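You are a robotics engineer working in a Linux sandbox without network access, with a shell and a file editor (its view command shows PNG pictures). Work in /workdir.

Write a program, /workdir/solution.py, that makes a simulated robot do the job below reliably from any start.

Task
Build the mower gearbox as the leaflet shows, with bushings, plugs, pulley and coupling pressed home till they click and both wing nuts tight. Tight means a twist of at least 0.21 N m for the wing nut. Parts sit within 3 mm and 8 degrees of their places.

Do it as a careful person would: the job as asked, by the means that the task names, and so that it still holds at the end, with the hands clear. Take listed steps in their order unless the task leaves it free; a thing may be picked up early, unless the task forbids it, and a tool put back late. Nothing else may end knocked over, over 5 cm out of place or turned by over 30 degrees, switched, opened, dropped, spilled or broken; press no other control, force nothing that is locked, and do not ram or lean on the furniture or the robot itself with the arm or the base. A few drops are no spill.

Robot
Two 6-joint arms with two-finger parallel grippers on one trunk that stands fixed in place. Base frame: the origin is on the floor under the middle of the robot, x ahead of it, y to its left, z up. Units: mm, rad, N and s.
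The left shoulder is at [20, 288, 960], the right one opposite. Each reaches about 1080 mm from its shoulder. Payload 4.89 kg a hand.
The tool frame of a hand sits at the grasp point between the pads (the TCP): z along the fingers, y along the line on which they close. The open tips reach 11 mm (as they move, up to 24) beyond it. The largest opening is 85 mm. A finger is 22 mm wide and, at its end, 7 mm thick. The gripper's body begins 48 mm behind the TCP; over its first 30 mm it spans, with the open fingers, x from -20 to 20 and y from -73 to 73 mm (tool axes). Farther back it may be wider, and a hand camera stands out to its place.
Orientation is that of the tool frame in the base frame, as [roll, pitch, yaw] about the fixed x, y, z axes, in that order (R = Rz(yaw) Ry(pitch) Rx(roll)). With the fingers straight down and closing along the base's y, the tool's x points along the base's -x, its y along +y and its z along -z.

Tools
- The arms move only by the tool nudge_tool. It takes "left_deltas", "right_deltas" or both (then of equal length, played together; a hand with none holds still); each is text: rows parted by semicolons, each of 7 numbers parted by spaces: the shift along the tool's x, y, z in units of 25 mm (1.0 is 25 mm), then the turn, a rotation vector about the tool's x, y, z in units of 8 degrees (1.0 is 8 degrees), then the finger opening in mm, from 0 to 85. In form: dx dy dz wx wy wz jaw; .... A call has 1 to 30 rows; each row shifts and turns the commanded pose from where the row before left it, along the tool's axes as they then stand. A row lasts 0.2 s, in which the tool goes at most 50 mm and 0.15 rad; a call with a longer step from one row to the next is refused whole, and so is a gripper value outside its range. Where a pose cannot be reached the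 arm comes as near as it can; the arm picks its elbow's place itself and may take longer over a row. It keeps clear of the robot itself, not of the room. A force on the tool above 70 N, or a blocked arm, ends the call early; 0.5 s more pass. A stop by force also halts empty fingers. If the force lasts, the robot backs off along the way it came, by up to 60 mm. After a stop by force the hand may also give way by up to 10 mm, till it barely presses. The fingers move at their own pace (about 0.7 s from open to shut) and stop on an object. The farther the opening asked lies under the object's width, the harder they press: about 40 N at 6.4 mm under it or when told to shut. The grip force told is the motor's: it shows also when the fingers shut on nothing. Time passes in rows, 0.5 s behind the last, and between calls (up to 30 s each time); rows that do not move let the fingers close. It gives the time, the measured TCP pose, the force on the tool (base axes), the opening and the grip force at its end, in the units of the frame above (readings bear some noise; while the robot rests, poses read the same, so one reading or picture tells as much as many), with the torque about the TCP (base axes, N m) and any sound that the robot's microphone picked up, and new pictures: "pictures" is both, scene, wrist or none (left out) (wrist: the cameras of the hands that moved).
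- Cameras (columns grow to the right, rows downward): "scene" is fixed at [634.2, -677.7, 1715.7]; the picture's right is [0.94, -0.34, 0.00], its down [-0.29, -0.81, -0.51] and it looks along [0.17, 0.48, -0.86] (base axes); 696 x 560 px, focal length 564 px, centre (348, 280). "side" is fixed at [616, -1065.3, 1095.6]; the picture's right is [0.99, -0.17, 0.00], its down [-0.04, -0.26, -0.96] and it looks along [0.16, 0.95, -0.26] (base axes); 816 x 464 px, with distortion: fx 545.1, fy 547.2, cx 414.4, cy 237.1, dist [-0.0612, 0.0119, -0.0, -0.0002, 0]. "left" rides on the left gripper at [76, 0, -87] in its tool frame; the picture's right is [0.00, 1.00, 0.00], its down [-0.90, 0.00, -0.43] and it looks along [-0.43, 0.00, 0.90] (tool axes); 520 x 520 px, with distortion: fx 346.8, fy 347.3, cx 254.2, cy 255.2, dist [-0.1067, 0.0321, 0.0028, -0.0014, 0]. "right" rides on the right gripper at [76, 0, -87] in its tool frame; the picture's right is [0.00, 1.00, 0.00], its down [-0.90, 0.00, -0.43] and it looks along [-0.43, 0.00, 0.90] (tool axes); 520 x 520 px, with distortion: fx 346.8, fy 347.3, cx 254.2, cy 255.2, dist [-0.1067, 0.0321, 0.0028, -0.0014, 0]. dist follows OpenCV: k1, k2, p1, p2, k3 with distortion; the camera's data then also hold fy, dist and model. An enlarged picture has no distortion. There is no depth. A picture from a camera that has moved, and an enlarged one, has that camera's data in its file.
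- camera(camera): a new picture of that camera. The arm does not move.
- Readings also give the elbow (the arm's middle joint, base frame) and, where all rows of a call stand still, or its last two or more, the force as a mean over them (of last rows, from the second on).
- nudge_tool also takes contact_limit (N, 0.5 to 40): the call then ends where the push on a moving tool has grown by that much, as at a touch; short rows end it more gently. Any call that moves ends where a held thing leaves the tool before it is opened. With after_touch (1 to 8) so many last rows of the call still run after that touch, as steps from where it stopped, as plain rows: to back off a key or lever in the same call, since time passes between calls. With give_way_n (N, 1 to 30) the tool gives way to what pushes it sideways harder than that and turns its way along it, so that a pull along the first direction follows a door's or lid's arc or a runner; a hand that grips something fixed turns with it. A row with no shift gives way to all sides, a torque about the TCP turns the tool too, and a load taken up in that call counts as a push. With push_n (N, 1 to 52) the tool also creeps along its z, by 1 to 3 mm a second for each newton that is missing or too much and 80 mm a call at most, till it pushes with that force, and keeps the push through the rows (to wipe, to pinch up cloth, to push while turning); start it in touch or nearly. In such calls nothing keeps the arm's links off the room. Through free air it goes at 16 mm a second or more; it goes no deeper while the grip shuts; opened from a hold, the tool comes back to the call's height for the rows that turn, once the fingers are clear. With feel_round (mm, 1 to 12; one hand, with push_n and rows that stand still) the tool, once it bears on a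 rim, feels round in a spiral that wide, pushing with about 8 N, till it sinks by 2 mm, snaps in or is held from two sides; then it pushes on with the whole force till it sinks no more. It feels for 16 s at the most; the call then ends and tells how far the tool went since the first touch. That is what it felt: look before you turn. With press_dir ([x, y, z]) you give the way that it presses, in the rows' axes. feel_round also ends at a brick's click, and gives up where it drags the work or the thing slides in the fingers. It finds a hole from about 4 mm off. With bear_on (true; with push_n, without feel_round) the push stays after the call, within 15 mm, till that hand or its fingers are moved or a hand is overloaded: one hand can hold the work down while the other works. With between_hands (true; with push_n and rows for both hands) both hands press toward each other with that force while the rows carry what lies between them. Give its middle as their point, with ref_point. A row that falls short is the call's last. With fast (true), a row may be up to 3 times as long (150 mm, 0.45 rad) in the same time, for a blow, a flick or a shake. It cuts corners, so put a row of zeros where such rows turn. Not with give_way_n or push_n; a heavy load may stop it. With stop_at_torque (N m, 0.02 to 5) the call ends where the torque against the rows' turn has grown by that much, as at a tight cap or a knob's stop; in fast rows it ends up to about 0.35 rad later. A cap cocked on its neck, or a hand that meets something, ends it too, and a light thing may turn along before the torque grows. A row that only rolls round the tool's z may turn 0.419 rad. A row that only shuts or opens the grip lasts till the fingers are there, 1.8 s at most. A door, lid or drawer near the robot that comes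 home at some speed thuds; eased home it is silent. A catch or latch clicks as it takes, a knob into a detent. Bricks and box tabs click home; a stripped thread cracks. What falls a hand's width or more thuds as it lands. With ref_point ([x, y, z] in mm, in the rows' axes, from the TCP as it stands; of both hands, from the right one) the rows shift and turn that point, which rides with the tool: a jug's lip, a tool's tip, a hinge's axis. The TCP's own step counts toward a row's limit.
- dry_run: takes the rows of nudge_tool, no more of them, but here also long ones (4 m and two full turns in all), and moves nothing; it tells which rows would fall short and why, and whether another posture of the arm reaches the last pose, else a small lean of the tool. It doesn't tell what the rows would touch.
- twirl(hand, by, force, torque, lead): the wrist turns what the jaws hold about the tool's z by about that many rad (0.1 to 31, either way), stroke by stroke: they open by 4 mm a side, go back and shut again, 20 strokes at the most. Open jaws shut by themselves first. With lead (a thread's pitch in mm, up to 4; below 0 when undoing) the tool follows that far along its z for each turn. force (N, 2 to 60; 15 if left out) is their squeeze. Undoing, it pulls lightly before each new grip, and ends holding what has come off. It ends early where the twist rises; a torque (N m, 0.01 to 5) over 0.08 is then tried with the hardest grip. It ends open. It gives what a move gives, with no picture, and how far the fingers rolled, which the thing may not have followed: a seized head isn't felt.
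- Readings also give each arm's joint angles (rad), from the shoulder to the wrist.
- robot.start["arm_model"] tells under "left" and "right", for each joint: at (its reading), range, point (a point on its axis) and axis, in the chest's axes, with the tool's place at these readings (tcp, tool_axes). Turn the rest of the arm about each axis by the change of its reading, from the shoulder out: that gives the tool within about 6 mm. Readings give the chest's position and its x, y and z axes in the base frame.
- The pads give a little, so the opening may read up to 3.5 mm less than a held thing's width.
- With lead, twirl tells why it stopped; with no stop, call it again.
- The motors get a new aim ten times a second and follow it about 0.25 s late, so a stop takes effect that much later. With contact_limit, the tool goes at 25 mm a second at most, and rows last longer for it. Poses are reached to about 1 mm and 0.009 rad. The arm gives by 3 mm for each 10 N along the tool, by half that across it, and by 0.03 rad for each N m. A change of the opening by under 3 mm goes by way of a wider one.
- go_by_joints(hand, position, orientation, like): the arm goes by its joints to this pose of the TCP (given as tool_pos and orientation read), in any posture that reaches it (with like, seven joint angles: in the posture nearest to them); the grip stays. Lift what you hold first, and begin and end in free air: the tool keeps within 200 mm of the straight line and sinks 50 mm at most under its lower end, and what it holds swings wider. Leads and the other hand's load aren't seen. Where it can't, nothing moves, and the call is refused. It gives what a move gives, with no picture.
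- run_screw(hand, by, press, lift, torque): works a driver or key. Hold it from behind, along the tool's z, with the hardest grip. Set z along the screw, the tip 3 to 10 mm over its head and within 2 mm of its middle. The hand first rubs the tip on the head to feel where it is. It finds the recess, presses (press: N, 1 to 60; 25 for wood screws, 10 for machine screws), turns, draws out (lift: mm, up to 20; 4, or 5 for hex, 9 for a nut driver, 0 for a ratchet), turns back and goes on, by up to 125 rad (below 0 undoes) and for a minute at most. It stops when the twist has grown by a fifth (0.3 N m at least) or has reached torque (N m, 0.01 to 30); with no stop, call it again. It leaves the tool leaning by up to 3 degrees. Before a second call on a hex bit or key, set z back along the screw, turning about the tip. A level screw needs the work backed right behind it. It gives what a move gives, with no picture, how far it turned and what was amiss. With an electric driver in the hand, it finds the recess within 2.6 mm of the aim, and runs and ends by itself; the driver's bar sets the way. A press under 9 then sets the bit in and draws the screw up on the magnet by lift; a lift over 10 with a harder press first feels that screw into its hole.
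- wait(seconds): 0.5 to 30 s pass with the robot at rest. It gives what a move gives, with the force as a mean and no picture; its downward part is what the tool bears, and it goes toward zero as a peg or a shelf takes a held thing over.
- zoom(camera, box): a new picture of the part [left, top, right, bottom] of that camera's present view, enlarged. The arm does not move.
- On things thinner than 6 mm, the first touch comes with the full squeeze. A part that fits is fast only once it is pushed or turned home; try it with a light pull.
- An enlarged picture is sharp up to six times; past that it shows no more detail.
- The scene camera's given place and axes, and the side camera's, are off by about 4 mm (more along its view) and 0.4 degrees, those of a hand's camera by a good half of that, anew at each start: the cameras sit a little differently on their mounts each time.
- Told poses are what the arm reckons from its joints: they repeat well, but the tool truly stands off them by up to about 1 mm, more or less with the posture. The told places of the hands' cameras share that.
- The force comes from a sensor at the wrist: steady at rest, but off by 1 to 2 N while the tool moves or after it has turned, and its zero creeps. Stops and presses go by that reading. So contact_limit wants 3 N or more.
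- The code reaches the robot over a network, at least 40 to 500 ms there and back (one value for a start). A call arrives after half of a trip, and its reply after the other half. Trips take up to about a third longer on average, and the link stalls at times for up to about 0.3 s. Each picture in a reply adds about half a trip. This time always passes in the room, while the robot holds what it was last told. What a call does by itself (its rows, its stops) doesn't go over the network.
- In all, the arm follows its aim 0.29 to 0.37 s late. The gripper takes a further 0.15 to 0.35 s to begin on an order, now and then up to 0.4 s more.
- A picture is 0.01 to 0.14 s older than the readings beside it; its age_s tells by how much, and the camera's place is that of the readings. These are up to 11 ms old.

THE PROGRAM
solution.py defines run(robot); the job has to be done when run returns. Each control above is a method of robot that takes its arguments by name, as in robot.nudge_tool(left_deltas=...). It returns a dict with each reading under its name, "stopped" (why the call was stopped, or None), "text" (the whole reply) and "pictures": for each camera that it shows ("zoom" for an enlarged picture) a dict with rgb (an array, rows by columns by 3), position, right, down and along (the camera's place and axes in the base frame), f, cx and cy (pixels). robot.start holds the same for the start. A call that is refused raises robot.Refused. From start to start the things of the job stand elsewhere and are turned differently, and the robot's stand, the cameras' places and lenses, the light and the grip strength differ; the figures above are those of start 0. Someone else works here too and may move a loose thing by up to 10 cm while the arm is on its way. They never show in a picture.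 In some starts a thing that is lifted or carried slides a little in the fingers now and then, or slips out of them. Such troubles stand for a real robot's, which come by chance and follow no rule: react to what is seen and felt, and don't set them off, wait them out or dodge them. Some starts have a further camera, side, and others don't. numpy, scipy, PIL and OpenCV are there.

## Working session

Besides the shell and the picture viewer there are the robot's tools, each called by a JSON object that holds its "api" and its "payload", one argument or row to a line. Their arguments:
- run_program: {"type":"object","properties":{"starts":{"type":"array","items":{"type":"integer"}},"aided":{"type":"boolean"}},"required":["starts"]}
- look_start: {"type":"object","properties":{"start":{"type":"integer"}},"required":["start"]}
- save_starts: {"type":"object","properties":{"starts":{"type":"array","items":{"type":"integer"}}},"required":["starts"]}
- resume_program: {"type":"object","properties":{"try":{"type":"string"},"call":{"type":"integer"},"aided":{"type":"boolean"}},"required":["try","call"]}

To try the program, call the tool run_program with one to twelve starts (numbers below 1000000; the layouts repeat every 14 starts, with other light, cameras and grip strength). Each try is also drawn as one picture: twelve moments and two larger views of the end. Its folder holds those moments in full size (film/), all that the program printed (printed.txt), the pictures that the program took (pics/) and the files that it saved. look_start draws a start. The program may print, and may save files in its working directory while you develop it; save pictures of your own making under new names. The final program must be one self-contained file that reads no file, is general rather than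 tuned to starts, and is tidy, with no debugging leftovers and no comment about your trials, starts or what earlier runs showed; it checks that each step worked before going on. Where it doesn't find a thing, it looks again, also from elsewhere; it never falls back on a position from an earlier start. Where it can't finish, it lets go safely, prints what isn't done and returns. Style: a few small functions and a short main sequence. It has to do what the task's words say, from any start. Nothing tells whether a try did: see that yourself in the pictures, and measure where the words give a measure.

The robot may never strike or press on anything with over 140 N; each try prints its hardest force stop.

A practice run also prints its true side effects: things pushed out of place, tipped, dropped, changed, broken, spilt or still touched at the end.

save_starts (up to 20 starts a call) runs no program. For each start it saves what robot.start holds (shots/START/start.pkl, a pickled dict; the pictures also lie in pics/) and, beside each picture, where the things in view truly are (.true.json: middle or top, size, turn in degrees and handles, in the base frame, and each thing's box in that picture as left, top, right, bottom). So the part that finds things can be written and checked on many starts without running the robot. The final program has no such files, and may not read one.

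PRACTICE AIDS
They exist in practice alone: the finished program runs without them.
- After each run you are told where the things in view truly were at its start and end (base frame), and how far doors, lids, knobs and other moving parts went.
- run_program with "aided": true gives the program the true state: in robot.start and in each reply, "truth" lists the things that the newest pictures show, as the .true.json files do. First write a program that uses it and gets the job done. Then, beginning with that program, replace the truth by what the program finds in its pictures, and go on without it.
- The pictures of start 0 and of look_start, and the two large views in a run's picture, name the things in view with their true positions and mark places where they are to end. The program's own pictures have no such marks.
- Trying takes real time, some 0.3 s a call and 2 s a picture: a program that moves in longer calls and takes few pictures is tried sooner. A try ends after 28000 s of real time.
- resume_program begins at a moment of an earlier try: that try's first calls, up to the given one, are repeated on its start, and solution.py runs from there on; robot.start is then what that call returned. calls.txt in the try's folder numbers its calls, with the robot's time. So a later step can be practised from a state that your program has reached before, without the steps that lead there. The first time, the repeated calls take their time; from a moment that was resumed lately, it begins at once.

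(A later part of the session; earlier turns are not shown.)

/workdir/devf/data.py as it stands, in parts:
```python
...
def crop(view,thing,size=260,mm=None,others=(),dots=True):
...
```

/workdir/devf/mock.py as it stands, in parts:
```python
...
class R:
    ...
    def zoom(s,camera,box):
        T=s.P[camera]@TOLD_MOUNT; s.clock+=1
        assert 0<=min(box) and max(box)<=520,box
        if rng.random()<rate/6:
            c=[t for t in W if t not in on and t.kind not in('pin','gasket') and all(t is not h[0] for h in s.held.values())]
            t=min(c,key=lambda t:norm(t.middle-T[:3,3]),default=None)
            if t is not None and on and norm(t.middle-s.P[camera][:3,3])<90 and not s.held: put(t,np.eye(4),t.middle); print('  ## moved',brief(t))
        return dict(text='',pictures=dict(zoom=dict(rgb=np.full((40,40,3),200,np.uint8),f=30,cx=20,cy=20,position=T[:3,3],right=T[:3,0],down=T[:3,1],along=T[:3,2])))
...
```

View /workdir/pics/end041b.png

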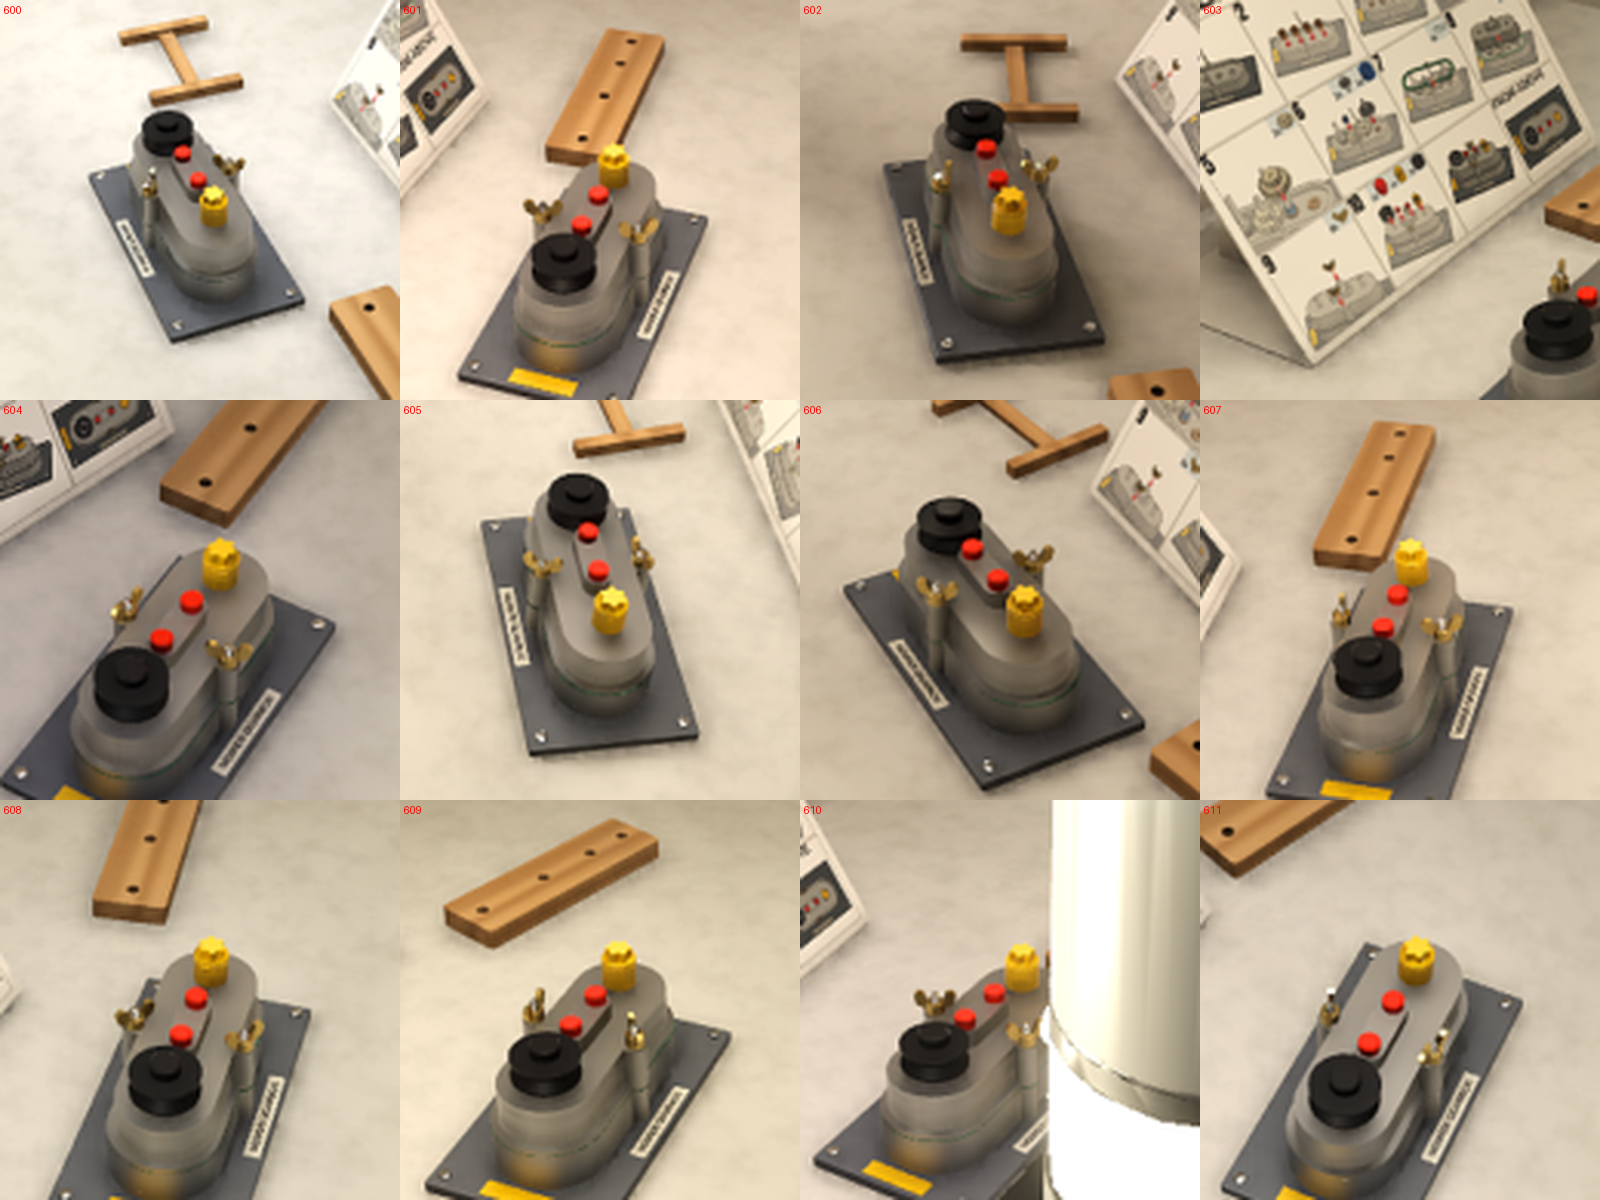

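```bash
cd /workdir && python3 - <<'EOF'
from PIL import Image, ImageDraw
import glob
p=sorted(glob.glob('runs/041_start603/film/*.png'))[-1]
Image.open(p).convert('RGB').crop((225,115,375,265)).resize((500,500),Image.LANCZOS).save('pics/e603.png')
for s,(a,b) in {602:(33,69),609:(33,81)}.items():
    ps=sorted(glob.glob(f'runs/041_start{s}/pics/*zoom.png'),key=lambda p:int(p.split('/')[-1].split('_')[0]))[a:b]
    W=190; cols=9 if s==602 else 8
    m=Image.new('RGB',(cols*W,-(-len(ps)//cols)*W))
    for i,p in enumerate(ps):
        im=Image.open(p).convert('RGB'); im.thumbnail((W,W)); ImageDraw.Draw(im).text((3,3),p.split('/')[-1][:3],fill='red')
        m.paste(im,(i%cols*W,i//cols*W))
    m.save(f'pics/ev{s}.png')
EOF
cat runs/041_start6*/printed.txt | sort | uniq -c | sort -rn | grep -v "Wing"; grep -l "left the fingers" runs/041_start6*/printed.txt | wc -l; grep -h Wing runs/041_start6*/printed.txt | awk '{print $5}' | sort -n | sed -n '1p;$p'
```

```text
     12 The gearbox is built.
      5 Trying again: the bushing has left the fingers.
      2 Trying again: the pin has left the fingers.
      1 Trying again: the plug has left the fingers.
      1 Trying again: the gear has left the fingers.
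      1 Trying again: the gasket has left the fingers.
      1 Trying again: the coupling has left the fingers.
      1 Trying again: the bushing is not on its seat.
      1 Trying again: the bushing does not go in.
5
0.34
0.62
```

View /workdir/pics/e603.png

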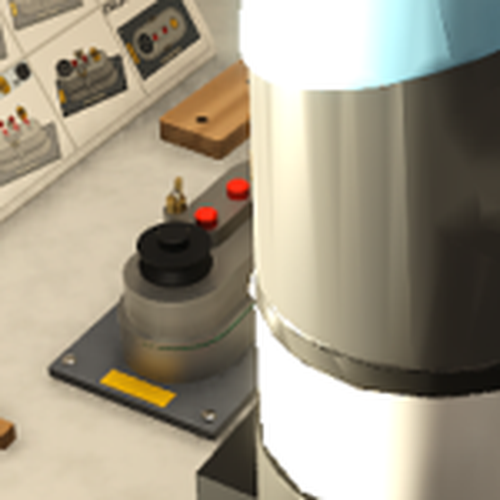

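View /workdir/pics/ev602.png

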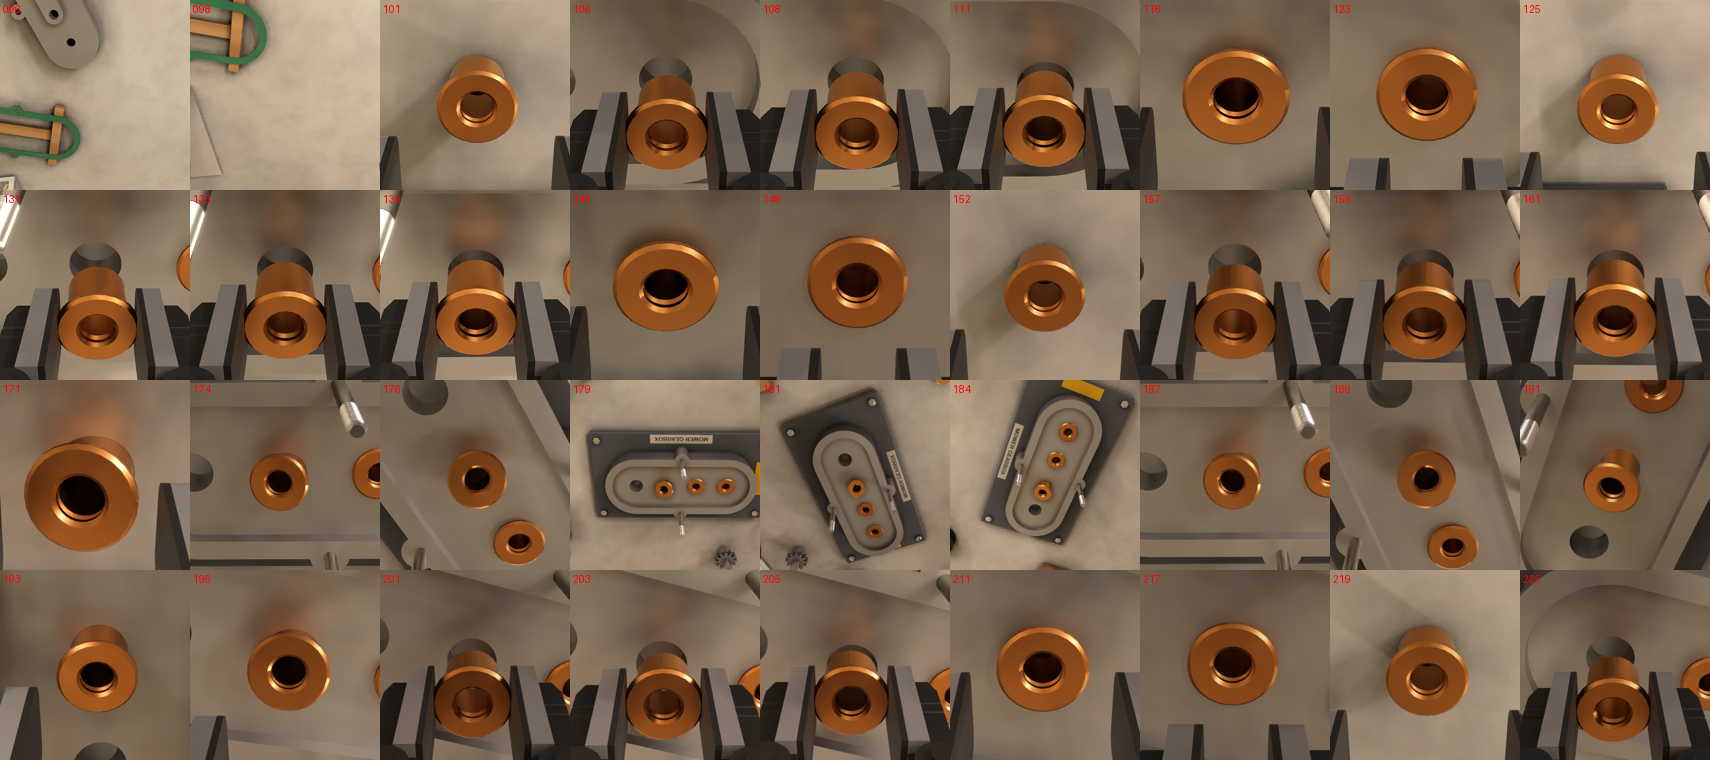

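View /workdir/pics/ev609.png

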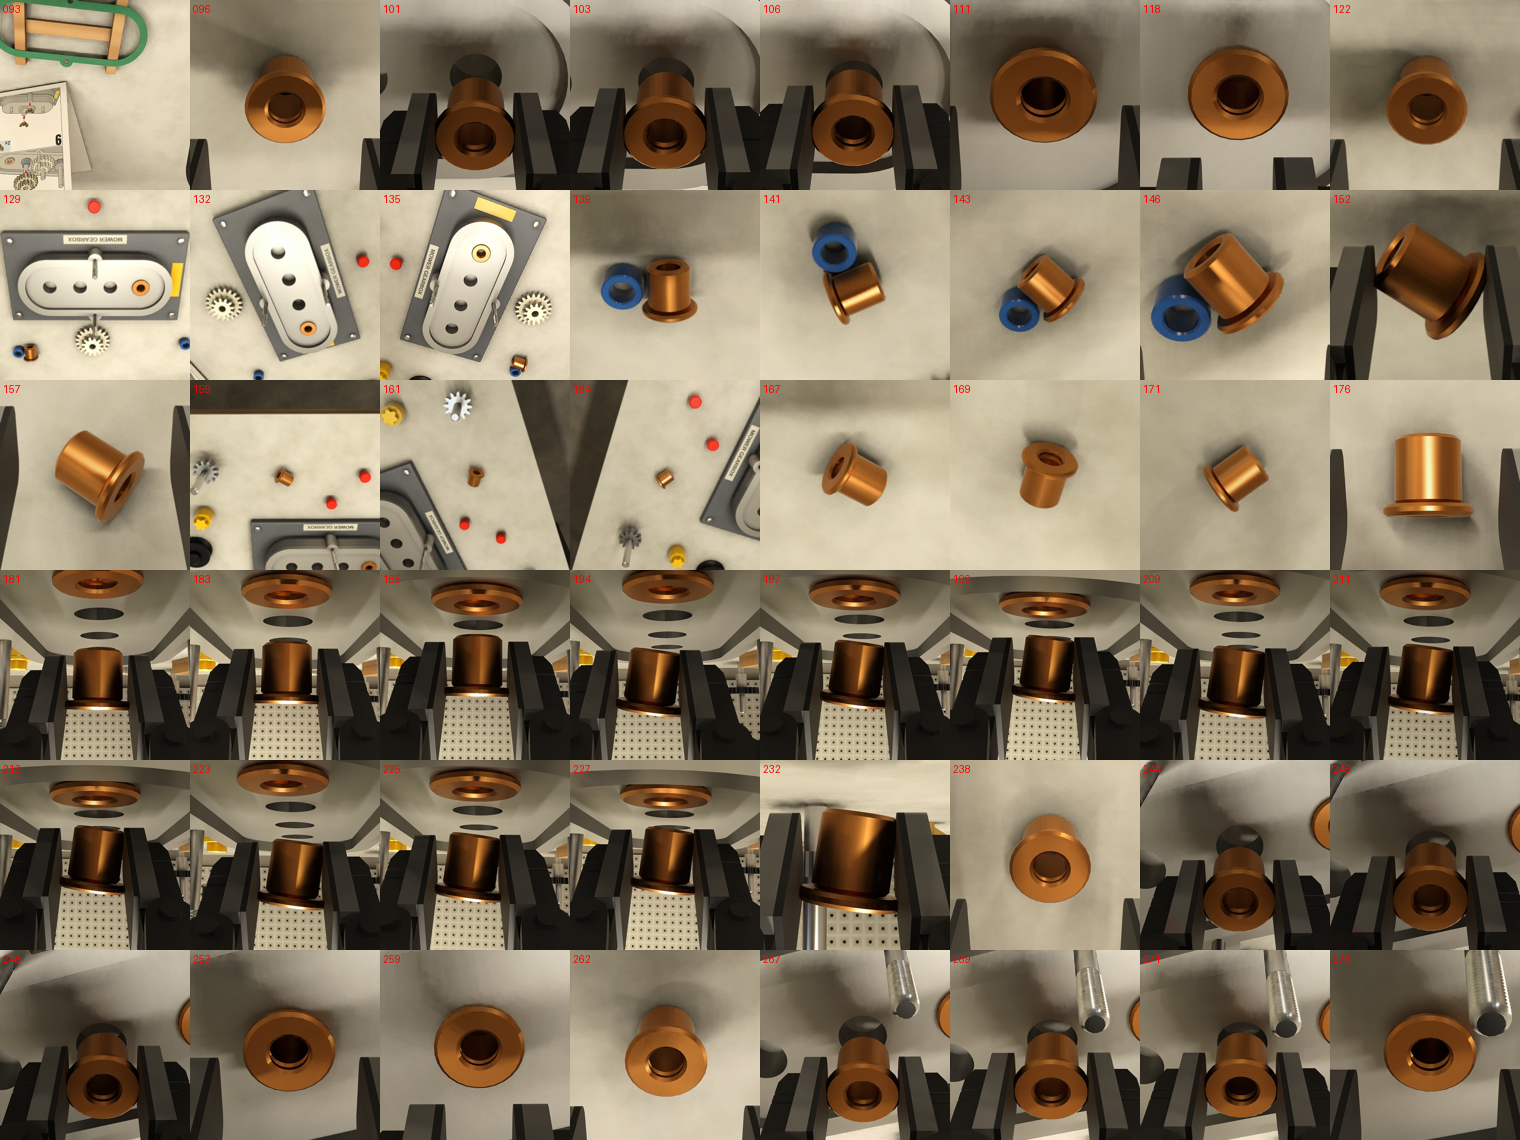

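```bash
cd /workdir && cmp solution.py runs/041_start611/solution.py && echo "delivered == tested"; grep -nE "open\(|pickle|np\.(load|save)|imwrite|imread|truth|import os|import sys|harness|inject|TODO|debug" solution.py; echo "-- comments:"; grep -nE "#" solution.py | grep -v "# -----" | cut -c1-170; echo "-- words:"; grep -niE "\b(trial|earlier run|start [0-9]+|practice)\b" solution.py; echo "-- prints:"; grep -n "print(" solution.py | cut -c1-140; wc -l solution.py
```

```text
delivered == tested
-- comments:
329:    sure = False  # whether it has been measured from several sides
455:                off = wrapped(hue - np.mean(hues)) * np.where(self.rgb.max(2) > 243, 0.5, 1)  # too much light shifts hues
503:PAINTS = {  # where hue, strength and lightness (against the table) begin, are full, and end
873:# spare: the mm of reach to spare. way: the arm's heading. roll: its wrist's. joint: where the forearm meets the wrist.
1100:BIG_THINGS = {  # where to look first, the pose to try there, and how far the thing may be turned from it
1117:        self.fixtures = {}   # by kind: what stays where it is
1118:        self.built = {}      # by step: the parts on their seats
1119:        self.loose = []      # the parts still to be taken
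1120:        self.ghosts = []     # what a closer look or a grip has shown not to be there
1121:        self.failed = []     # the grips that did not work
1122:        self.last_seen = {}  # by kind: where a missing part was
1302:# band: the stretch of the part's axis that the pads may cover. mouth: where, over the table, its foot meets
1303:# what guides it. low, high: how far over its seat it is let go at best and at worst. press: the force that
1304:# clicks it home. gap: how far the fingertips part to press on it without touching a pin in its middle.
1339:        if thing.kind == "nut":  # one wing tip lies on the table, and the pads must get down to it
1670:# A seat lies so far along the base from its middle (away from the yellow label), so far across, so high.
1684:TIGHT = 0.32  # N m: half as much again as the 0.21 that is asked for
-- words:
-- prints:
1874:            print(f"Wing nut tightened to {twist:.2f} N m.")
1920:            print(f"Trying again: {lost}.")
1923:            print(f"Trying again: {mishap}.")
1941:        print("The gearbox is built.")
1943:        print(f"Stopped: {trouble}. Not done: {', '.join(step.kind for step in to_do)}.")
1946 solution.py
```

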